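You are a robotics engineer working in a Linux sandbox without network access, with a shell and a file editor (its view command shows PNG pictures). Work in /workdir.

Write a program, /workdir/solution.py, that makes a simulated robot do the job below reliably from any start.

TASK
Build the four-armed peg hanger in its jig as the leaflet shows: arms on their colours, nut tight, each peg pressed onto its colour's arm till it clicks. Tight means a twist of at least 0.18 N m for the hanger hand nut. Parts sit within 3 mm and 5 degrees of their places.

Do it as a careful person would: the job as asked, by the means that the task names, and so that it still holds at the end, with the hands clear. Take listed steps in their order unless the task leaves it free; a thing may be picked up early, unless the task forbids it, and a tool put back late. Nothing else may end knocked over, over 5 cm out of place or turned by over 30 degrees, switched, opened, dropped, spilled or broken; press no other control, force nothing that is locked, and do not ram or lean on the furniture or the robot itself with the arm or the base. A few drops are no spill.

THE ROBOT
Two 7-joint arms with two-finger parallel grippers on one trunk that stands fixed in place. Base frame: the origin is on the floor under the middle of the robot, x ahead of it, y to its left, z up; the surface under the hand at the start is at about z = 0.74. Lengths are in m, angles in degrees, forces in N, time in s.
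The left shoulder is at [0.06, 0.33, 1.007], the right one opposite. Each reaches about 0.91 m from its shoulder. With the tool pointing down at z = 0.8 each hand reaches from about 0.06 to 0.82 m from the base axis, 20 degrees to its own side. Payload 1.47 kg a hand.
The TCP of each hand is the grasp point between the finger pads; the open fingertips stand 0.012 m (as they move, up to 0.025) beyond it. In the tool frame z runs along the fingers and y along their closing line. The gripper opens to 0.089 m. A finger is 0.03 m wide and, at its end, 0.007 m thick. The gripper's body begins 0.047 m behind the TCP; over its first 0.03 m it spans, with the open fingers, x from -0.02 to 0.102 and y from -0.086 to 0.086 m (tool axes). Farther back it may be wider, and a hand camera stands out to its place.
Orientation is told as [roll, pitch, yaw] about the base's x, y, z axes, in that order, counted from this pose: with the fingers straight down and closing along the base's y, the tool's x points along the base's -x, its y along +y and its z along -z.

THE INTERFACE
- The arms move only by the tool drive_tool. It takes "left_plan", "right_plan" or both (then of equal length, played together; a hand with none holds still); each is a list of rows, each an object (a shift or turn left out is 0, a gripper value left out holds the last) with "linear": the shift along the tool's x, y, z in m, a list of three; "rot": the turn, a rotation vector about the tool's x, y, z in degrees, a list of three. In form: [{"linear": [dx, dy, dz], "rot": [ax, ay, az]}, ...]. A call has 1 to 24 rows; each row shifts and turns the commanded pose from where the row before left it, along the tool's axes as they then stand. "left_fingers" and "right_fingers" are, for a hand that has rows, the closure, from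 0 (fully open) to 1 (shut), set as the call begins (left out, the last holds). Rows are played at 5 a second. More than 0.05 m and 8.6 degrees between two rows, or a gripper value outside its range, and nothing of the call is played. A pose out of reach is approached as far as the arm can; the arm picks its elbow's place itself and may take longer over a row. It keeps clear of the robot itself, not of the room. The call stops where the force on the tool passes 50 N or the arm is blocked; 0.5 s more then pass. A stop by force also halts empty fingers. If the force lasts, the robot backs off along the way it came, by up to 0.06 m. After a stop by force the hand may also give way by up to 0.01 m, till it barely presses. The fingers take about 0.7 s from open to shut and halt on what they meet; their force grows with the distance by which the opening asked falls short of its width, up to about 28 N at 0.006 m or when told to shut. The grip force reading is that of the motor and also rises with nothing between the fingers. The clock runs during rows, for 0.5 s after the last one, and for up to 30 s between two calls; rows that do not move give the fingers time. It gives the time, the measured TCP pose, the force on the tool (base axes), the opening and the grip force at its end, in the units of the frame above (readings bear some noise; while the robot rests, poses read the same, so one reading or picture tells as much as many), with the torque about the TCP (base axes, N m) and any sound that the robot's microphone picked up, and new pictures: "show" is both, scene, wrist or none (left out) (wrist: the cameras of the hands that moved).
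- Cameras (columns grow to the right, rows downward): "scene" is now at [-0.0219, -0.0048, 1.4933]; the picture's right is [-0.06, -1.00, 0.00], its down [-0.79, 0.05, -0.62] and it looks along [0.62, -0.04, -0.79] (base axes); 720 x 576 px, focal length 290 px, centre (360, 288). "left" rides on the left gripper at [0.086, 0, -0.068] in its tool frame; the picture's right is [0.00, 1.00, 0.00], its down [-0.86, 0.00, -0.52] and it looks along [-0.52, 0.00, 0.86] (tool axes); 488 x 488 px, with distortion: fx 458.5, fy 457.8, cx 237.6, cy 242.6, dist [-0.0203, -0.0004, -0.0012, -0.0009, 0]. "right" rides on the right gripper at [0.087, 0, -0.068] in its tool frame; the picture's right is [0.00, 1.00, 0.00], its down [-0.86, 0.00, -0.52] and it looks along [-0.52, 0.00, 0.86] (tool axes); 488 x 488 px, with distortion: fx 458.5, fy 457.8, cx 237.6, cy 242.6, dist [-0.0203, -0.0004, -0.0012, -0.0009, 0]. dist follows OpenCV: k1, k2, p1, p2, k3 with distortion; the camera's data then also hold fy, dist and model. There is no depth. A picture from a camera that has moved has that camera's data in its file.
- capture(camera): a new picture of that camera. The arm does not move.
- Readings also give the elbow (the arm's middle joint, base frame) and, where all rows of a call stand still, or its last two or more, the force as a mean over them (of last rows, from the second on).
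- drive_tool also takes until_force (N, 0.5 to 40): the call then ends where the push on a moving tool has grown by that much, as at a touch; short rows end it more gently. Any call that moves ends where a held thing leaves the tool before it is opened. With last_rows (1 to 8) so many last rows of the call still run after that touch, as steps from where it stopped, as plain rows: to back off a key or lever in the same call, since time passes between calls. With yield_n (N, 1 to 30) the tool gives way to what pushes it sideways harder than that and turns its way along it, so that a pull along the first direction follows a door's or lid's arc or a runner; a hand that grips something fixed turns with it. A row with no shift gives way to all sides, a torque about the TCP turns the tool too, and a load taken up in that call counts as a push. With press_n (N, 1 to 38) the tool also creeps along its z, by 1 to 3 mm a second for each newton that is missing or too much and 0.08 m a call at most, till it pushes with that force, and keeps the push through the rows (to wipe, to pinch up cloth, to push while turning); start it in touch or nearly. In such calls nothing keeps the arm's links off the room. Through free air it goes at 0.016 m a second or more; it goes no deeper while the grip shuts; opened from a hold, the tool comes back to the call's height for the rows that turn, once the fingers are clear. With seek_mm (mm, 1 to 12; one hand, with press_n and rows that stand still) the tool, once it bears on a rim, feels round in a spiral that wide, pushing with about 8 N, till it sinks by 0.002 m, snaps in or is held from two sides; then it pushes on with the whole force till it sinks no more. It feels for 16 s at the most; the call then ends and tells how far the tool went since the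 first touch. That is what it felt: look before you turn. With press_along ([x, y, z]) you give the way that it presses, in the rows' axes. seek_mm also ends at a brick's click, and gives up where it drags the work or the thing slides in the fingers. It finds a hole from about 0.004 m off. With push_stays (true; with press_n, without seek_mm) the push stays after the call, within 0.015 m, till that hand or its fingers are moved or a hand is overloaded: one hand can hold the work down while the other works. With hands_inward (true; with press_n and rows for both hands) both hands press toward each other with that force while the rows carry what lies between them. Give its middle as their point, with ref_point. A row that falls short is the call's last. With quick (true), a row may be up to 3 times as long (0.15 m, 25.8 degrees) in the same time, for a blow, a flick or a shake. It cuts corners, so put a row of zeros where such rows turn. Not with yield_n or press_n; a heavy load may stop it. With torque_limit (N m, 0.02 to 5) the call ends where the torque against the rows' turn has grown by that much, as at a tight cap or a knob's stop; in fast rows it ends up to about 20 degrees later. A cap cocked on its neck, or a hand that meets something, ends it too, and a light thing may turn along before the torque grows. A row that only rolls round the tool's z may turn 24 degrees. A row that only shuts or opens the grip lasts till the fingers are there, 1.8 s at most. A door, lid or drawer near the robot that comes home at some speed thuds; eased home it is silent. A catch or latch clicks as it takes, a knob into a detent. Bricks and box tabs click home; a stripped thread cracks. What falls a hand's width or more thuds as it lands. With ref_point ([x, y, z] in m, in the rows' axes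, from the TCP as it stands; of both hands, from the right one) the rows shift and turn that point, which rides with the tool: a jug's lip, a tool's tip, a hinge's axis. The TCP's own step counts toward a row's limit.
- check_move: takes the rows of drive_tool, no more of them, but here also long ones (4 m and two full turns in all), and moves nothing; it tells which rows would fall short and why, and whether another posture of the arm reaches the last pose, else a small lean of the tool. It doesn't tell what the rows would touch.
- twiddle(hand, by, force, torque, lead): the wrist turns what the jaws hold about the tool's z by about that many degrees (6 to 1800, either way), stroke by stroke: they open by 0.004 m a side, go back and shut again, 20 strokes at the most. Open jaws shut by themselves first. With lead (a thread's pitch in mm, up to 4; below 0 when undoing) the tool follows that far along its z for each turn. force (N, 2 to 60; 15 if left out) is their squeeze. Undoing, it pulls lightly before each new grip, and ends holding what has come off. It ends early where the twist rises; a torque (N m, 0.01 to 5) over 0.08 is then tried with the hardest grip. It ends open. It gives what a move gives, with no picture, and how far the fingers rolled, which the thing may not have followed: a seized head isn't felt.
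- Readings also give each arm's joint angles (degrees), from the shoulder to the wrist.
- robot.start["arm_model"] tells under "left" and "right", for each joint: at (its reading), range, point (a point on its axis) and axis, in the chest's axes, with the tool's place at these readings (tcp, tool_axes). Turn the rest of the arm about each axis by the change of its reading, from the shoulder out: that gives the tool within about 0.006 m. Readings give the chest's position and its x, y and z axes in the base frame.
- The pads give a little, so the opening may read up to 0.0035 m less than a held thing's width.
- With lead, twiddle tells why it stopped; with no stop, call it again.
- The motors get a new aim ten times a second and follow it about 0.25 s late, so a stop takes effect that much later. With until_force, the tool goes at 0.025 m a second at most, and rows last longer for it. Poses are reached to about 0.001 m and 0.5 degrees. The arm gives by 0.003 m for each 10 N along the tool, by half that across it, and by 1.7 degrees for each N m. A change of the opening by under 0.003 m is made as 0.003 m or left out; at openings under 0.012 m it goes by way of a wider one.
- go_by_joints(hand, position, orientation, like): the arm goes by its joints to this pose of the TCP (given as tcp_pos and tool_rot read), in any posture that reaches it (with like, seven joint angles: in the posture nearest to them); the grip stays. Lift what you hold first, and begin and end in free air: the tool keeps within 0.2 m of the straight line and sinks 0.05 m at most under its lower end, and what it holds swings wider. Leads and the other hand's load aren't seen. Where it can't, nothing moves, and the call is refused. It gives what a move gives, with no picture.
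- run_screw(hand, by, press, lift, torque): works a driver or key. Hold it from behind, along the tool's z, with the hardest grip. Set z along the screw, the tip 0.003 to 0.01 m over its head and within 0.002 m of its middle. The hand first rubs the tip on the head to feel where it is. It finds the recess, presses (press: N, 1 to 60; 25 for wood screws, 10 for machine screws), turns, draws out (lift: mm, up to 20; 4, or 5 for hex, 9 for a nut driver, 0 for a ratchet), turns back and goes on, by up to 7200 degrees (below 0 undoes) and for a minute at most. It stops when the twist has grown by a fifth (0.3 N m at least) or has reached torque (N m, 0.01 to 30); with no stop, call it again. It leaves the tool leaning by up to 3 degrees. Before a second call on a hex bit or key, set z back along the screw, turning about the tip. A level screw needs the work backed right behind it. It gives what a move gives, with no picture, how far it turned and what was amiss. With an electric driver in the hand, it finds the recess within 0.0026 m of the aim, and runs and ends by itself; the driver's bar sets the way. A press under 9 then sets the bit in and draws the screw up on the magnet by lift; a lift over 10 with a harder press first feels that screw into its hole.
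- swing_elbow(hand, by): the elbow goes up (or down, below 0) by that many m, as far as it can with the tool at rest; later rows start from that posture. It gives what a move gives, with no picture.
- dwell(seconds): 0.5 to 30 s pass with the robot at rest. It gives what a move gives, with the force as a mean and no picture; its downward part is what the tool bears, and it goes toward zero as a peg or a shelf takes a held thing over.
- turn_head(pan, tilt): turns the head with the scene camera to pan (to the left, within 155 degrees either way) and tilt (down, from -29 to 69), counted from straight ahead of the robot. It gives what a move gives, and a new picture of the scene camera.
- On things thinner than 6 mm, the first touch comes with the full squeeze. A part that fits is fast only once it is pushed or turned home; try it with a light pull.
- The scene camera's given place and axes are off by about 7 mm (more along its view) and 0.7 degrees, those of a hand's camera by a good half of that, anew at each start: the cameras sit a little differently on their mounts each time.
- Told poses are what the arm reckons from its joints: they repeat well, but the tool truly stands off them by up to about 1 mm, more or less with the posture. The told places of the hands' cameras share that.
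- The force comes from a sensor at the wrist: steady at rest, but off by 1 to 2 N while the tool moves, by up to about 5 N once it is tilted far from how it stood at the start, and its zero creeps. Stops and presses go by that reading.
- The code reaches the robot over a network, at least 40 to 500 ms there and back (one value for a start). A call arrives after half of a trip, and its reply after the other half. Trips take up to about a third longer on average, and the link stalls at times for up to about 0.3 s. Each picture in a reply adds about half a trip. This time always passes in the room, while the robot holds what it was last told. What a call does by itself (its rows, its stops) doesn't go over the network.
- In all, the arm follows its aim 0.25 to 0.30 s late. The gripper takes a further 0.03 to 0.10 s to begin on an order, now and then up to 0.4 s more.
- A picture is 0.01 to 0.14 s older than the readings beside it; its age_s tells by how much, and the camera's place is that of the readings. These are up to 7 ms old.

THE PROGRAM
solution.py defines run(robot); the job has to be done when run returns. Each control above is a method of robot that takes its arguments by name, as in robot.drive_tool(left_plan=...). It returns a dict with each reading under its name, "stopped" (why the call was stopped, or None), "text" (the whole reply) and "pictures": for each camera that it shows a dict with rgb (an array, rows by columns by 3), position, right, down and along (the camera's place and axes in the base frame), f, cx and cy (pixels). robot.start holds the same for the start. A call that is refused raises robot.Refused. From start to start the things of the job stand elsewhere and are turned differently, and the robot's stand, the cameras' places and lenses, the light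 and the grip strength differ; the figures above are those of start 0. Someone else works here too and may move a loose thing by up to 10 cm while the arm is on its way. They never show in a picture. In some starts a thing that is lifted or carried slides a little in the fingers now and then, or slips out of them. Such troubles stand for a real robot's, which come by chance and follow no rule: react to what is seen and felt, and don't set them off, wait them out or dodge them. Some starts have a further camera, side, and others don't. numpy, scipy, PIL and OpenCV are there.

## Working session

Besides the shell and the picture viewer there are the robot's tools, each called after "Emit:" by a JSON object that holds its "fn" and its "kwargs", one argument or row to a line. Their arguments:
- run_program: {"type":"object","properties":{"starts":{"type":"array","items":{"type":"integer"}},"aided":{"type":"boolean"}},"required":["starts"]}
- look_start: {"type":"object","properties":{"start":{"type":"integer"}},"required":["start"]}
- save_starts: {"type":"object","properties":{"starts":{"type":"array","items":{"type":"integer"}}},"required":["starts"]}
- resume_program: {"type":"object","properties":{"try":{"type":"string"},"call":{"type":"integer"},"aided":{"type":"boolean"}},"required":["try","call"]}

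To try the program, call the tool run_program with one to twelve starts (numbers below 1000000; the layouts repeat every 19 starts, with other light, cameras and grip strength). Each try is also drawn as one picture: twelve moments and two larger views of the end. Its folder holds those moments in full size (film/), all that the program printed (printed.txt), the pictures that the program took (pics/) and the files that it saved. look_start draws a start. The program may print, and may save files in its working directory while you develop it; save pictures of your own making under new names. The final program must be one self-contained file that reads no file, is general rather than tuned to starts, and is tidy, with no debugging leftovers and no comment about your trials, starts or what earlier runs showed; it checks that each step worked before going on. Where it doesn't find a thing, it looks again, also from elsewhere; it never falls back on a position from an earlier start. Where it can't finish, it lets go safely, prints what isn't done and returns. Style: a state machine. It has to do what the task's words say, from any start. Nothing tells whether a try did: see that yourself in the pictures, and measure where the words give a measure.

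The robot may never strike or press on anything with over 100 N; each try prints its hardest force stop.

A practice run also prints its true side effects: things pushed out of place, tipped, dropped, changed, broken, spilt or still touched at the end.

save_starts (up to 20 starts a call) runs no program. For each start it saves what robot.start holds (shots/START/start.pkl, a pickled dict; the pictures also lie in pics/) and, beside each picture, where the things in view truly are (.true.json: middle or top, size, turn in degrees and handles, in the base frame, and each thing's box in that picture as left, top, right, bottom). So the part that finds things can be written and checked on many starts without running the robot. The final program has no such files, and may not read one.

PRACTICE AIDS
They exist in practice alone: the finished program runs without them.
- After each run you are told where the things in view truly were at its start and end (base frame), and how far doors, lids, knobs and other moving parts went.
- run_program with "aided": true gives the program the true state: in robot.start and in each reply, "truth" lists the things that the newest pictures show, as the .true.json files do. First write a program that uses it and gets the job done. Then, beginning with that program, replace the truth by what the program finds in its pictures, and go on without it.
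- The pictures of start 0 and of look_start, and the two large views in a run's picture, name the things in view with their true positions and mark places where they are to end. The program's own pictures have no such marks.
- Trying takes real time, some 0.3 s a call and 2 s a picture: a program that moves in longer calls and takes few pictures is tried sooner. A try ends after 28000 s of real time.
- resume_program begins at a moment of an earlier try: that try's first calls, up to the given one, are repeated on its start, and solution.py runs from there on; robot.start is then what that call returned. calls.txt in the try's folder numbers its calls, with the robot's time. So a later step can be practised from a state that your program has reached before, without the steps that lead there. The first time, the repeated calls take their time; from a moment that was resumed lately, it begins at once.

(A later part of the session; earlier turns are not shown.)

```bash
cd /workdir && wc -l src/*.py dev/*.py && cat src/a_geom.py
```

```text
   193 src/a_geom.py
   423 src/b_vision.py
   205 src/c_robot.py
   126 src/d_scene.py
   108 src/e_world.py
   147 src/f_plan.py
   370 src/g_job.py
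    39 dev/base.py
    15 dev/c1.py
    16 dev/c2.py
    21 dev/col1.py
    14 dev/col2.py
    91 dev/debug.py
    22 dev/e1.py
    26 dev/e2.py
    28 dev/e3.py
    18 dev/fk.py
    28 dev/load.py
    72 dev/meas.py
    35 dev/meas2.py
    10 dev/meas3.py
    10 dev/meas4.py
    15 dev/mont.py
    83 dev/survey_job.py
    32 dev/v1.py
    16 dev/v2.py
    13 dev/v3.py
  2176 total
"""Build the four-armed peg hanger in its jig.

Both hand cameras are calibrated on the hub's coloured seats. From then on all
poses are 4 x 4 matrices in the jig's frame: the origin is the middle of the
hub's top, z is up and x points between the yellow and the pink seat. Parts are
found by colour, measured by fitting their outlines, and moved with grasps that
are checked for reach and clearance. A state machine (class Job) takes the
leaflet's steps in order and checks each one before it goes on.
"""
import itertools
from collections import Counter, namedtuple

import cv2
import numpy as np
from scipy import ndimage
from scipy.spatial import ConvexHull
from scipy.spatial.transform import Rotation

MM = 0.001


# ---------------------------------------------------------------- rigid motions

def frame(position=(0, 0, 0), rotation=np.eye(3)):
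    pose = np.eye(4)
    pose[:3, :3], pose[:3, 3] = rotation, position
    return pose


def shift(x=0.0, y=0.0, z=0.0):
    return frame((x, y, z))


def turn(axis, degrees):
    return frame(rotation=Rotation.from_euler(axis, degrees, degrees=True).as_matrix())


def nudge(step):
    """The motion for a shift (m) and a rotation vector (rad), six numbers."""
    return frame(step[:3], Rotation.from_rotvec(step[3:6]).as_matrix())


def step_between(first, second):
    """The six numbers that nudge first, in its own axes, to second."""
    change = inverse(first) @ second
    return np.r_[change[:3, 3], Rotation.from_matrix(change[:3, :3]).as_rotvec()]


def gap(first, second):
    """Distance (m) and angle (degrees) between two poses."""
    step = step_between(first, second)
    return np.linalg.norm(step[:3]), np.degrees(np.linalg.norm(step[3:]))


def inverse(pose):
    return np.linalg.inv(pose)


def apply(pose, points):
    """Points carried by a pose, or by each of a stack of poses."""
    return points @ np.swapaxes(pose[..., :3, :3], -1, -2) + pose[..., None, :3, 3]


def raised(pose, height):
    pose = pose.copy()
    pose[..., 2, 3] += height
    return pose


def unit(vector):
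    return vector / (np.linalg.norm(vector, axis=-1, keepdims=True) + 1e-12)


def dot(first, second):
    return (first * second).sum(-1)


def heading(pose):
    return np.degrees(np.arctan2(pose[1, 0], pose[0, 0]))


def lean(pose):
    """Degrees between a pose's z and the vertical, upward."""
    return np.degrees(np.arccos(np.clip(pose[..., 2, 2], -1, 1)))


def swing(first, second):
    """Rotation vector of the shortest turn from one direction to another."""
    axis = np.cross(first, second)
    return unit(axis) * np.arctan2(np.linalg.norm(axis), dot(first, second))


def spread(shift_mm, turn_degrees):
    """Standard deviations of the six numbers of a step."""
    return np.r_[np.broadcast_to(shift_mm, 3) * MM, np.radians(np.broadcast_to(turn_degrees, 3))]


DOWN = turn('y', 180)       # the tool with its fingers straight down


# ---------------------------------------------------------------- shapes (mm)

def box(xs, ys, zs):
    return np.array(list(itertools.product(xs, ys, zs))) * MM


def lathe(profile, x=0.0, sides=20):
    """A convex round piece from (radius, height) pairs."""
    angles = np.arange(sides) * 2 * np.pi / sides
    return np.array([(x + r * np.cos(a), r * np.sin(a), z) for r, z in profile for a in angles]) * MM


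def slab(outline, half_width):
    """A convex outline in x and z, drawn out along y."""
    return np.array([(x, y, z) for x, z in outline for y in (-half_width, half_width)]) * MM


def surface_points(pieces, spacing):
    """Points all over convex pieces, about spacing apart."""
    points = []
    for piece in pieces:
        for a, b, c in piece[ConvexHull(piece).simplices]:
            count = int(2 * max(map(np.linalg.norm, (a - b, b - c, c - a))) / spacing) + 1
            i, j = np.triu_indices(count + 1)
            points.append(a + np.outer(i, b - c) / count + np.outer(j, c - a) / count)
    points = np.concatenate(points)
    _, kept = np.unique(np.round(points / spacing), axis=0, return_index=True)
    return np.concatenate([points[kept]] + [piece for piece in pieces if len(piece) <= 12])


class Shape:
    """A kind of part.

    pieces are convex, and so are the fewer blocks that enclose them. entry is how far it goes down over its
    pins or stud. rims are the holes as (x, z, radius,
    side of z they face), marks the holes and studs as (x, z, side). postures are the ways to lie that a search
    tries, its longest side along x; look_alikes are the turns that leave the outline nearly as it is.
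    """

    def __init__(self, name, pieces, blocks=(), height=0, entry=0, postures=(), look_alikes=(), rims=(), marks=()):
        self.name, self.pieces, self.blocks, self.marks = name, pieces, blocks, marks
        self.rims = [(x * MM, z * MM, radius * MM, side) for x, z, radius, side in rims]
        self.middle, self.entry = np.array([0, 0, height / 2 * MM]), entry * MM
        self.postures = [turn('zxy', angles) for angles in postures]
        self.look_alikes = [np.eye(4)] + [frame(self.middle) @ turn(axis, 180) @ frame(-self.middle) for axis in look_alikes]
        self.cloud = surface_points(pieces, 4 * MM)
        self.skin = surface_points(pieces, 1.5 * MM)
        self.size = np.linalg.norm(self.cloud - self.middle, axis=1).max()


def mirrored(outline):
    return [slab(outline, 6), slab([(-x, z) for x, z in outline], 6)]


STUDS, HOLES = (-14.5, 25.5, 65.5), (-66.5, -51.5)      # along an arm, from its middle
BAR = box((-74.5, 74.5), (-9, 9), (0, 10))
ARM = Shape('arm', [BAR] + [lathe([(2.5, 10), (2.5, 15), (1.3, 17)], x, 10) for x in STUDS], [BAR], 10, 9.5,
            [(0, roll, 0) for roll in (0, 45, 90, 135)], 'xyz',
            [(x, z, 3.25, side) for x in HOLES for z, side in ((10, 1), (0, -1))],
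            [(x, z, side) for x in HOLES for z, side in ((10, 1), (0, -1))] + [(x, 12, 1) for x in STUDS])
PLATE = Shape('clamp plate', [lathe([(44, 0), (44, 4)], sides=48), lathe([(14, 4), (14, 14)])],
              [lathe([(44.5, 0), (44.5, 4)]), lathe([(14.5, 4), (14.5, 14)], sides=12)], 4, 20,
              [(0, 0, 0), (0, 18, 0), (0, -18, 0), (0, 0, 18), (0, 0, -18)], 'x', [(0, 14, 4.5, 1), (0, 0, 4.5, -1)])
NUT = Shape('nut', [lathe([(15.8, 0), (15.8, 16)], sides=24)], [lathe([(16.5, 0), (16.5, 16)], sides=12)], 16, 6,
            [(0, 0, 0), (0, 45, 0), (0, -45, 0), (0, 0, 45), (0, 0, -45), (0, 90, 0), (0, 0, 90)], '',
            [(0, 16, 4.3, 1), (0, 0, 4.3, -1)])
PEG = Shape('peg', [lathe([(6, 0), (6, 8), (2.2, 12)], sides=16), lathe([(2.2, 12), (2.2, 31)], sides=8)]
            + mirrored([(13.3, 12), (10.5, 12), (0.3, 32), (6.2, 31)])
            + mirrored([(0.3, 32), (6.2, 31), (7, 42), (2.8, 42)])
            + mirrored([(2.8, 42), (7, 42), (3.3, 56), (0.2, 56), (0.2, 53)]),
            [slab([(side * x, z) for x, z in ((6, 0), (13.3, 12), (7, 42), (3.3, 56)) for side in (1, -1)], 6)], 56, 7,
            [(yaw, 0, pitch) for pitch in (90, -90) for yaw in (0, 90)])

SEATS = {'yellow': 45, 'blue': 135, 'green': -135, 'pink': -45}     # directions from the hub's middle
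PEG_ORDER = ('pink', 'yellow', 'blue', 'green')
ARM_RADIUS = 88.5 * MM              # from the hub's middle to a seated arm's middle
ARM_TOP, PLATE_TOP = 10 * MM, 24 * MM
BOARD_Z, TABLE_Z = -86 * MM, -100 * MM
BOARD = box((-150, 140), (-378, 378), (-100, -86))
POSTS = Shape('posts', [apply(turn('z', angle), box((138, 162), (-14, 14), (-86, 0))) for angle in SEATS.values()])
HUB = lathe([(44, -6), (44, 0)], sides=32)
CENTRE = [HUB, lathe([(4, 0), (4, 30)], sides=8), box((-29, 29), (-40, 40), (-86, -6))]
JIG = CENTRE + POSTS.pieces
HUB_PINS = [apply(turn('z', angle), lathe([(2.8, 0), (2.8, 9.5)], x, 8)) for angle in SEATS.values() for x in (22, 37)]
RACK = [shift(x * MM, side * y * MM, BOARD_Z) for x in (-62, -120) for y in (185, 243, 301) for side in (1, -1)]
RACK_PINS = [apply(pose, lathe([(2.5, 0), (2.5, 8)], sides=8)) for pose in RACK]
SEARCH_FROM, SEARCH_TO = (-0.3, -0.56), (0.36, 0.56)
LEAFLET_WIDTH, LEAFLET_HEIGHT, LEAFLET_SLOPE = 0.43, 0.275, 1.8
HUB_ABOVE_FLOOR = 0.74 - TABLE_Z    # roughly; the cameras measure it


def arm_seat(colour):
    return turn('z', SEATS[colour]) @ shift(ARM_RADIUS)
```

```bash
cd /workdir && cat src/b_vision.py
```

```text
# ---------------------------------------------------------------- pictures

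OPPONENT = {'yellow': (0.3, 0.7, -1), 'blue': (-0.8, -0.2, 1), 'green': (-0.5, 1, -0.5), 'pink': (0.6, -1, 0.4),
            'orange': (1, -0.9, -0.1), 'wood': (1, 0, -1), 'white': (0, 0.2, 0.8), 'dark': (-0.33, -0.34, -0.33)}


class Picture:
    """A hand camera's picture, placed in the jig's frame, with its pixels sorted by colour."""

    def __init__(self, data, hand):
        self.hand, self.opening = hand, hand.opening
        axes = np.array([data['right'], data['down'], data['along']]).T
        self.told = frame(data['position'], Rotation.from_matrix(axes).as_matrix())
        self.told_tool = hand.told()
        self.focal = np.array([data['f'], data.get('fy', data['f'])])
        self.centre = np.array([data['cx'], data['cy']])
        self.distortion = np.array(data.get('dist', np.zeros(5)), float)
        self.raw = data['rgb']
        self.size = np.array(self.raw.shape[1::-1])
        self.develop()

    def develop(self):
        """Balance the white and find the place and the colours, by the hand's present calibration."""
        self.camera = inverse(self.hand.jig) @ self.told @ self.hand.mount
        self.tool = inverse(self.hand.jig) @ self.told @ inverse(self.hand.told_mount)
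        self.to_camera = inverse(self.camera)
        self.rgb = cv2.GaussianBlur(self.raw.astype(np.float32), (0, 0), 0.7) * self.hand.white_gain.astype(np.float32)
        hue, saturation, value = cv2.split(cv2.cvtColor(self.rgb, cv2.COLOR_RGB2HSV))
        chroma = saturation * value
        off_wood = hue - (29.5 + 11.5 * saturation)
        self.masks = {
            'yellow': (off_wood > 6.5) & (hue < 68) & (saturation > 0.25) & (chroma > 38),
            'blue': (hue > 185) & (hue < 235) & (saturation > 0.24) & (chroma > 12) & (chroma > 62 - 110 * saturation),
            'green': (hue > 72) & (hue < 155) & (saturation > 0.18) & (chroma > 14),
            'pink': ((hue > 305) | (hue < 8)) & (saturation > 0.2) & (chroma > 16),
            'orange': (off_wood < -4.5) & (hue > 10) & (saturation > 0.5) & (chroma > 35),
            'wood': (abs(off_wood) < 6) & (saturation > 0.28) & (chroma > 22)}
        self.paleness = np.where(saturation < 0.2, value, 0)

    def project(self, points, to_camera=None):
        inside = apply(self.to_camera if to_camera is None else to_camera, points)
        depth = np.maximum(inside[..., 2], 5 * MM)
        x, y = np.clip(inside[..., 0] / depth, -2.5, 2.5), np.clip(inside[..., 1] / depth, -2.5, 2.5)
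        k1, k2, p1, p2, k3 = self.distortion
        square = np.minimum(x * x + y * y, 1.0)
        gain = 1 + square * (k1 + square * (k2 + square * k3))
        bent = np.stack([x * gain + 2 * p1 * x * y + p2 * (square + 2 * x * x),
                         y * gain + 2 * p2 * x * y + p1 * (square + 2 * y * y)], -1)
        return bent * self.focal + self.centre

    def rays(self, pixels):
        matrix = np.array([[self.focal[0], 0, self.centre[0]], [0, self.focal[1], self.centre[1]], [0, 0, 1]])
        flat = cv2.undistortPoints(np.reshape(pixels, (-1, 1, 2)).astype(float), matrix, self.distortion)[:, 0]
        return unit(np.c_[flat, np.ones(len(flat))]) @ self.camera[:3, :3].T

    def on_level(self, pixels, height):
        rays = self.rays(pixels)
        return self.camera[:3, 3] + rays * ((height - self.camera[2, 3]) / np.minimum(rays[:, 2], -0.05))[:, None]

    def shows(self, pixels, border=3):
        return ((pixels >= border) & (pixels <= self.size - 1 - border)).all(-1)

    def at(self, image, pixels):
        """An image's values at the nearest pixels."""
        column, row = np.moveaxis(np.clip(np.rint(pixels), 0, self.size - 1).astype(int), -1, 0)
        return image[row, column]

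    def edges(self, colour, pixels, normals, reach):
        """Along each outward normal, how far off the colour's edge lies (pixels), and whether there is one."""
        steps = np.arange(-reach - 4, reach + 4.25, 0.5)
        lines = (pixels[:, None] + normals[:, None] * steps[:, None]).astype(np.float32)
        signal = cv2.remap(self.rgb, lines, None, cv2.INTER_LINEAR) @ np.float32(OPPONENT[colour])
        fall = (signal[:, :-4] - signal[:, 4:])[:, 2:-2]
        places = steps[4:-4]
        if colour in self.masks:
            member = self.at(self.masks[colour], lines).astype(np.float32)
            member = ndimage.uniform_filter1d(member, 4, axis=1)
            evidence, least = member[:, 1:-7] - member[:, 7:-1], 0.45
        else:
            evidence, least = fall / np.maximum(abs(signal).max(1, keepdims=True), 20), 0.12
        evidence = evidence * (abs(places) <= reach + 0.5)
        best = np.argmax(evidence * (1 - 0.3 * abs(places) / reach), 1)
        weight = np.clip(fall, 0, None) * (abs(places - places[best, None]) <= 2)
        weight = np.clip(weight - 0.5 * weight.max(1, keepdims=True), 0, None)
        found = (evidence.max(1) > least) & (weight.max(1) > 2)
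        return weight @ places / (weight.sum(1) + 1e-9), found


Edges = namedtuple('Edges', 'picture points targets normals')      # model points and where they are seen


def misfit(edges, to_camera):
    return dot(edges.picture.project(edges.points, to_camera) - edges.targets, edges.normals)


def solve(errors, start, prior, scale, rounds=3):
    """Robust Gauss-Newton on pixel errors; prior holds the standard deviations of the unknowns about zero."""
    unknowns = start.copy()
    for _ in range(rounds):
        base = errors(unknowns)
        slope = np.stack([errors(unknowns + 1e-5 * axis) - base for axis in np.eye(len(start))], 1) / 1e-5
        weighted = slope.T / (1 + (base / scale) ** 2) ** 2
        unknowns -= np.linalg.solve(weighted @ slope + np.diag(prior ** -2.0), weighted @ base + unknowns / prior ** 2)
    return unknowns


# ---------------------------------------------------------------- the hub and the cameras' calibration

def seat_marks(colour):
    """Points on the edges of a coloured seat, and the outward directions there."""
    across, along = np.linspace(-10, 10, 12), np.linspace(15, 38, 14)
    marks = np.array([(13, y, 0, -1, 0, 0) for y in across]
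                     + [(x, 12 * side, 0, 0, side, 0) for x in along for side in (1, -1)], float)
    rotation = turn('z', SEATS[colour])[:3, :3]
    return marks[:, :3] @ rotation.T * MM, marks[:, 3:] @ rotation.T


def seat_edges(picture, to_camera, reach):
    found = []
    for colour in SEATS:
        points, outward = seat_marks(colour)
        pixels = picture.project(points, to_camera)
        along = unit(picture.project(points + MM * np.cross(outward, (0, 0, 1)), to_camera) - pixels)
        normals = along[:, ::-1] * (1, -1)
        normals *= np.sign(dot(normals, picture.project(points + MM * outward, to_camera) - pixels))[:, None]
        offsets, good = picture.edges(colour, pixels, normals, reach)
        good &= picture.shows(pixels)
        found.append((points[good], (pixels + normals * offsets[:, None])[good], normals[good]))
    return Edges(picture, *map(np.concatenate, zip(*found)))


def find_hub(picture, height):
    """The hub's edges and its pose in the picture's frame, from four colour patches in their order; or None."""
    spots = []
    for colour in SEATS:
        _, _, stats, centres = cv2.connectedComponentsWithStats(picture.masks[colour].astype(np.uint8))
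        centres, areas = centres[1:], stats[1:, cv2.CC_STAT_AREA]
        if not (areas > 80).any():
            return None
        largest = np.argsort(-areas)[:min(14, (areas > 80).sum())]
        spots.append(picture.on_level(centres[largest], height) @ (1, 1j, 0))
    pattern = 28 * MM * np.exp(1j * np.radians(list(SEATS.values())))
    groups = np.array(list(itertools.product(*spots)))
    middles = groups.mean(1)
    turns = np.angle((groups - middles[:, None]) @ pattern.conj())
    errors = abs(groups - middles[:, None] - pattern * np.exp(1j * turns[:, None])).max(1)
    best = errors.argmin()
    if errors[best] > 8 * MM:
        return None
    hub = shift(middles[best].real, middles[best].imag, height) @ turn('z', np.degrees(turns[best]))
    step = np.zeros(6)
    for reach in (10, 6, 3, 2):
        edges = seat_edges(picture, picture.to_camera @ hub @ nudge(step), reach)
        step = solve(lambda s: misfit(edges, picture.to_camera @ hub @ nudge(s)), step, spread(10, (0.5, 0.5, 10)), reach / 3)
    hub = hub @ nudge(step)
    return (edges, hub) if (abs(misfit(edges, picture.to_camera @ hub)) < 1).sum() > 90 else None


def calibrate(hand, pictures):
    """Fit the camera's mount, and the jig's place on its level, to the seats and posts as seen from several sides."""
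    def errors(unknowns):
        mount, jig = nudge(unknowns[:6]), level @ nudge(unknowns[6:])
        misfits = [misfit(edges, inverse(edges.picture.told @ mount) @ jig) for edges in sightings]
        return np.concatenate([each - np.clip(each, -1, 1).mean() for each in misfits])

    seats = [found[0] for found in (find_hub(picture, 0) for picture in pictures) if found]
    if len(seats) < 4:
        return False
    for reach in (None, 5, 2):
        sightings = list(seats)
        for picture in pictures if reach else ():
            blinds = screens(picture, POSTS, 'wood', np.eye(4), [(None, piece) for piece in CENTRE])
            edges = part_edges(picture, POSTS, 'wood', np.eye(4), blinds, reach)[0]
            sightings += [edges] if edges and len(edges.points) > 40 else []
        level, unknowns = hand.jig, np.r_[step_between(np.eye(4), hand.mount), np.zeros(6)]
        for scale in (2, 1) if reach else (20, 4, 1):
            unknowns = solve(errors, unknowns, np.r_[spread(5, 0.6), spread((20, 20, 0.01), (0.05, 0.05, 5))], scale)
        jig = level @ nudge(unknowns[6:])
        hand.mount, hand.jig = nudge(unknowns[:6]), frame(jig[:3, 3]) @ turn('z', heading(jig))
        for picture in pictures:
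            picture.develop()
    return np.median(abs(errors(unknowns))) < 0.8


def white_gain(pictures):
    """The gains that make the bare parts of the hub grey."""
    bare = np.concatenate([apply(turn('z', angle), box((28, 32, 36), (-4, 0, 4), [0])) for angle in (0, 90, 180, 270)])
    white = np.concatenate([picture.at(picture.raw, picture.project(bare)) for picture in pictures]) + 1.0
    return np.median(white.mean(1, keepdims=True) / white, 0)


# ---------------------------------------------------------------- measuring a part

Fit = namedtuple('Fit', 'pose support count')       # support: the share of the outline that is seen where it should be


def covered(picture, pieces):
    """The pixels that convex pieces take up."""
    mask = np.zeros(picture.raw.shape[:2], np.uint8)
    for piece in pieces:
        if apply(picture.to_camera, piece)[:, 2].min() > 5 * MM:
            cv2.fillConvexPoly(mask, cv2.convexHull(np.rint(picture.project(piece) * 16).astype(np.int32)), 1, shift=4)
    return mask


def outline(picture, shape, pose, spacing=4.0):
    """Points of a shape that lie on its outline in a picture, and the outward normals in the picture."""
    to_camera, points, normals = picture.to_camera @ pose, [], []
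    for piece in shape.pieces:
        pixels = picture.project(piece, to_camera)
        ring = cv2.convexHull(pixels.astype(np.float32), returnPoints=False)[:, 0]
        sides = pixels[np.roll(ring, -1)] - pixels[ring]
        reached = np.r_[0, np.cumsum(np.linalg.norm(sides, axis=1))]
        stations = np.arange(spacing / 2, reached[-1], max(spacing, reached[-1] / 250))
        side = np.searchsorted(reached, stations) - 1
        share = ((stations - reached[side]) / np.diff(reached)[side])[:, None]
        points.append(piece[ring[side]] * (1 - share) + piece[np.roll(ring, -1)[side]] * share)
        normals.append(unit(sides[side, ::-1] * (1, -1)))
    points, normals = np.concatenate(points), np.concatenate(normals)
    own = covered(picture, [apply(pose, piece) for piece in shape.pieces])
    pixels = picture.project(points, to_camera)
    outer = (picture.at(own, pixels + 2 * normals) == 0) & (picture.at(own, pixels + 4 * normals) == 0)
    return points[outer], normals[outer]


def rims(picture, shape, pose):
    """Points on the rims of the holes that face the camera, and the normals that lead out of the holes."""
    to_camera, points, normals = picture.to_camera @ pose, [np.zeros((0, 3))], [np.zeros((0, 2))]
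    ring = lathe([(1 / MM, 0)], sides=14)
    for x, z, radius, side in shape.rims:
        if side * unit(inverse(to_camera)[:3, 3] - (x, 0, z))[2] > 0.45:
            points.append((x, 0, z) + radius * ring)
            pixels = picture.project(points[-1], to_camera)
            across = unit(np.roll(pixels, 1, 0) - np.roll(pixels, -1, 0))[:, ::-1] * (1, -1)
            normals.append(across * np.sign(dot(across, pixels - pixels.mean(0)))[:, None])
    return np.concatenate(points), np.concatenate(normals)


def hidden(eye, points, planes, behind):
    """Which lines of sight to points pass through a convex piece before them or, with behind, anywhere."""
    start = (planes[:, :3] @ eye + planes[:, 3])[:, None]
    rate = planes[:, :3] @ (points - eye).T
    crossing = -start / np.where(abs(rate) < 1e-12, 1e-12, rate)
    enters = np.where(rate < 0, crossing, 0).max(0)
    leaves = np.where(rate >= 0, crossing, np.inf).min(0)
    return (enters < leaves) & (behind | (enters < 1 - 3 * MM / np.linalg.norm(points - eye, axis=1)))


def screens(picture, shape, colour, pose, others):
    """What may hide a part or blend with it: the fingers and the other (colour, piece) pairs near the line of sight."""
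    eye, found = picture.camera[:3, 3], []
    middle = apply(pose, shape.middle[None])[0] - eye
    fingers = [(None, apply(picture.tool, piece)) for piece in finger_pieces(picture.opening) + knuckle_pieces(picture.opening)]
    for tint, piece in fingers + others:
        centre = piece.mean(0)
        size = np.linalg.norm(piece - centre, axis=1).max()
        widths = np.arcsin(np.minimum(1, [(shape.size + 15 * MM) / np.linalg.norm(middle), size / np.linalg.norm(centre - eye)]))
        if dot(unit(middle), unit(centre - eye)) > np.cos(widths.sum()):
            planes = np.unique(ConvexHull(piece).equations.round(6), axis=0) - (0, 0, 0, 0.7 * MM)
            found.append((planes, tint == colour))
    return found


def part_edges(picture, shape, colour, pose, blinds, reach):
    """The edges of a part that are found near where they should be, and how many were looked for."""
    found, sought = [], 0
    for signal, (points, normals) in ((colour, outline(picture, shape, pose)), ('dark', rims(picture, shape, pose))):
        placed = apply(pose, points)
        pixels = picture.project(placed)
        usable = picture.shows(pixels, 6)
        for planes, blends in blinds:
            usable &= ~hidden(picture.camera[:3, 3], placed, planes, blends and signal != 'dark')
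        points, pixels, normals = points[usable], pixels[usable], normals[usable]
        if len(points) and (signal != 'dark' or reach < 4):
            offsets, good = picture.edges(signal, pixels, normals, reach)
            found.append((points[good], (pixels + normals * offsets[:, None])[good], normals[good]))
            sought += len(points)
    return (Edges(picture, *map(np.concatenate, zip(*found))) if found else None), sought


def measure(shape, colour, guess, doubt, pictures, others, reaches=(10, 6, 3, 2), axes=None):
    """Fit a part's outline to pictures, from a guess whose errors, in its own or the given axes, are about doubt."""
    def moved(step):
        return guess @ nudge(step) if axes is None else axes @ nudge(step) @ inverse(axes) @ guess

    def errors(step):
        pose = moved(step)
        return np.concatenate([misfit(edges, edges.picture.to_camera @ pose) for edges in sightings])

    blinds = [screens(picture, shape, colour, guess, others) for picture in pictures]
    best = np.zeros(6)
    for reach in reaches:
        found = [part_edges(picture, shape, colour, moved(best), blind, reach) for picture, blind in zip(pictures, blinds)]
        sightings = [edges for edges, _ in found if edges and len(edges.points)]
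        if not sightings:
            return Fit(guess, 0.0, 0)
        best = solve(errors, best, doubt / 2, reach / 2.5)
    count = int((abs(errors(best)) < 1.2).sum())
    return Fit(moved(best), count / sum(sought for _, sought in found), count)


def likeness(shape, pose, pictures):
    """How well the holes and studs that a pose lets see stand out from the smooth faces."""
    score = 0.0
    for picture in pictures:
        eye = apply(inverse(pose), picture.camera[None, :3, 3])[0]
        for x, z, side in shape.marks:
            pixels = picture.project(apply(pose, lathe([(1.5, z), (3, z), (4.5, z)], x, 12)))
            if side * unit(eye - (x * MM, 0, z * MM))[2] > 0.3 and picture.shows(pixels).all():
                brightness = picture.at(picture.rgb, pixels).max(1)
                score += np.clip(brightness.std() / brightness.mean() / 0.05 - 1, -1, 1)
    return score


# ---------------------------------------------------------------- finding a part

def unexplained(picture, colour, others):
    """The pixels of a colour that no known thing accounts for, and the pixels behind which something may hide."""
    fingers = [apply(picture.tool, piece) for piece in finger_pieces(picture.opening) + knuckle_pieces(picture.opening)]
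    grow = np.ones((7, 7), np.uint8)
    alike = cv2.dilate(covered(picture, [piece for tint, piece in others if tint in (colour, 'any')]), grow)
    blind = cv2.dilate(covered(picture, fingers + [piece for _, piece in others]), grow)
    mask = white_discs(picture) if colour == 'white' else picture.masks[colour].astype(np.uint8)
    mask = cv2.morphologyEx(mask & ~alike, cv2.MORPH_OPEN, np.ones((3, 3), np.uint8))
    return cv2.morphologyEx(mask, cv2.MORPH_CLOSE, np.ones((5, 5), np.uint8)), blind


def white_discs(picture):
    """Pale patches about the plate's size that stand out from their surroundings at some brightness."""
    discs = np.zeros(picture.paleness.shape, np.uint8)
    for level in np.geomspace(60, 205, 14):
        pale = cv2.morphologyEx((picture.paleness > level).astype(np.uint8), cv2.MORPH_OPEN, np.ones((3, 3), np.uint8))
        for contour in cv2.findContours(pale, cv2.RETR_EXTERNAL, cv2.CHAIN_APPROX_SIMPLE)[0]:
            if cv2.contourArea(contour) > 400:
                flat = np.float32(picture.on_level(contour[:, 0], BOARD_Z)[:, :2])
                radius = cv2.minEnclosingCircle(flat)[1]
                if 33 * MM < radius < 62 * MM and cv2.contourArea(flat) > 0.4 * np.pi * radius ** 2:
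                    disc = cv2.fillConvexPoly(np.zeros_like(discs), cv2.convexHull(contour), 1)
                    if np.median(picture.paleness[disc > 0]) > 1.2 * level:
                        discs |= disc
    return discs


def carve(points, views):
    """For each point, how many views show the colour there; 0 where a view shows something else."""
    votes = np.zeros(len(points), int)
    alive = np.arange(len(points))
    for picture, mask, blind in views:
        pixels = picture.project(points[alive])
        inside = picture.shows(pixels, 0)
        hit = inside & (picture.at(mask, pixels) > 0)
        votes[alive[hit]] += 1
        near = picture.at(cv2.dilate(mask, np.ones((5, 5), np.uint8)) | blind, pixels) > 0
        votes[alive[inside & ~near]] = 0
        alive = alive[near | ~inside]
    return votes


def clumps(points, votes, spacing):
    """The groups of neighbouring points with votes, the best seen first."""
    points, votes = points[votes > 0], votes[votes > 0]
    if not len(points):
        return []
    cells = np.floor((points - points.min(0)) / (2.5 * spacing)).astype(int)
    grid = np.zeros(cells.max(0) + 1, bool)
    grid[tuple(cells.T)] = True
    labels = ndimage.label(grid, np.ones((3, 3, 3)))[0][tuple(cells.T)]
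    weights = np.bincount(labels, votes ** 2)
    return [points[labels == label] for label in np.argsort(-weights) if (labels == label).sum() >= 12]


def recognise(shape, colour, clump, pictures, others):
    """The pose of a part that fills a clump of points, out of all the ways in which it may lie."""
    middle = clump.mean(0)
    along = np.linalg.svd((clump - middle) * (1, 1, 0.5), full_matrices=False)[2][0]
    across = unit(np.cross((0, 0, 1), along))
    extent = np.percentile((clump - middle) @ along, (0.5, 99.5))
    slack = shape.size - np.ptp(extent) / 2
    fits = []
    for offset in (0, -slack, slack) if shape is ARM and abs(slack) > 6 * MM else (0,):
        place = frame(middle + (extent.mean() + offset) * along, np.c_[along, across, np.cross(along, across)])
        for posture in shape.postures:
            guess = place @ posture @ frame(-shape.middle)
            fits.append(measure(shape, colour, guess, spread(8, 25), pictures, others, (14, 9, 5, 2)))
    fits.sort(key=lambda fit: -fit.support * fit.count)
    twins = [measure(shape, colour, fit.pose @ flip, spread(4, 10), pictures, others, (5, 3, 2))
             for fit in fits[:2] for flip in shape.look_alikes]
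    most = max(fit.count for fit in twins) + 1
    return max(twins, key=lambda fit: fit.support + fit.count / most + 0.04 * likeness(shape, fit.pose, pictures))


def leaflet_points(foot, low, high):
    """Points over a leaflet that leans back from the y axis of foot, between two values of y."""
    x, y = (grid.ravel() for grid in np.meshgrid(np.arange(-2 * MM, 0.3, 1.4 * MM), np.arange(low, high, 1.4 * MM)))
    return apply(foot, np.c_[x, y, TABLE_Z + np.minimum((x + 4 * MM) * LEAFLET_SLOPE, LEAFLET_HEIGHT)])


def find_leaflet(pictures):
    """Points over the leaflet and its stand, from the line where its paper meets the table; or None."""
    points = []
    for picture in pictures:
        paper = cv2.morphologyEx((picture.paleness > 75).astype(np.uint8), cv2.MORPH_OPEN, np.ones((3, 3), np.uint8))
        border = (cv2.dilate(picture.masks['wood'].astype(np.uint8), np.ones((5, 5), np.uint8)) & paper) > 0
        if border.any():
            points.append(picture.on_level(np.argwhere(border)[:, ::-1], TABLE_Z))
    points = np.concatenate(points + [np.zeros((0, 3))])
    points = points[(points[:, 0] > 0.15) & (points[:, 0] < 0.42) & (abs(points[:, 1]) < 0.4)]
    best = 0, None, None
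    for angle in np.arange(-25, 25.1, 0.5):
        depth, width = apply(turn('z', -angle), points)[:, :2].T
        counts, steps = np.histogram(depth, np.arange(0.1, 0.5, 2 * MM))
        counts = np.convolve(counts, (1, 1, 1), 'same')
        if counts.max() > best[0]:
            foot = steps[counts.argmax()] + MM
            best = counts.max(), turn('z', angle) @ shift(foot), width[abs(depth - foot) < 3 * MM]
    count, place, widths = best
    if count < 300:
        return None
    low, high = np.percentile(widths, (0.5, 99.5))
    unseen = max(0.0, LEAFLET_WIDTH - (high - low)) + 10 * MM
    return leaflet_points(place, low - unseen, high + unseen)
```

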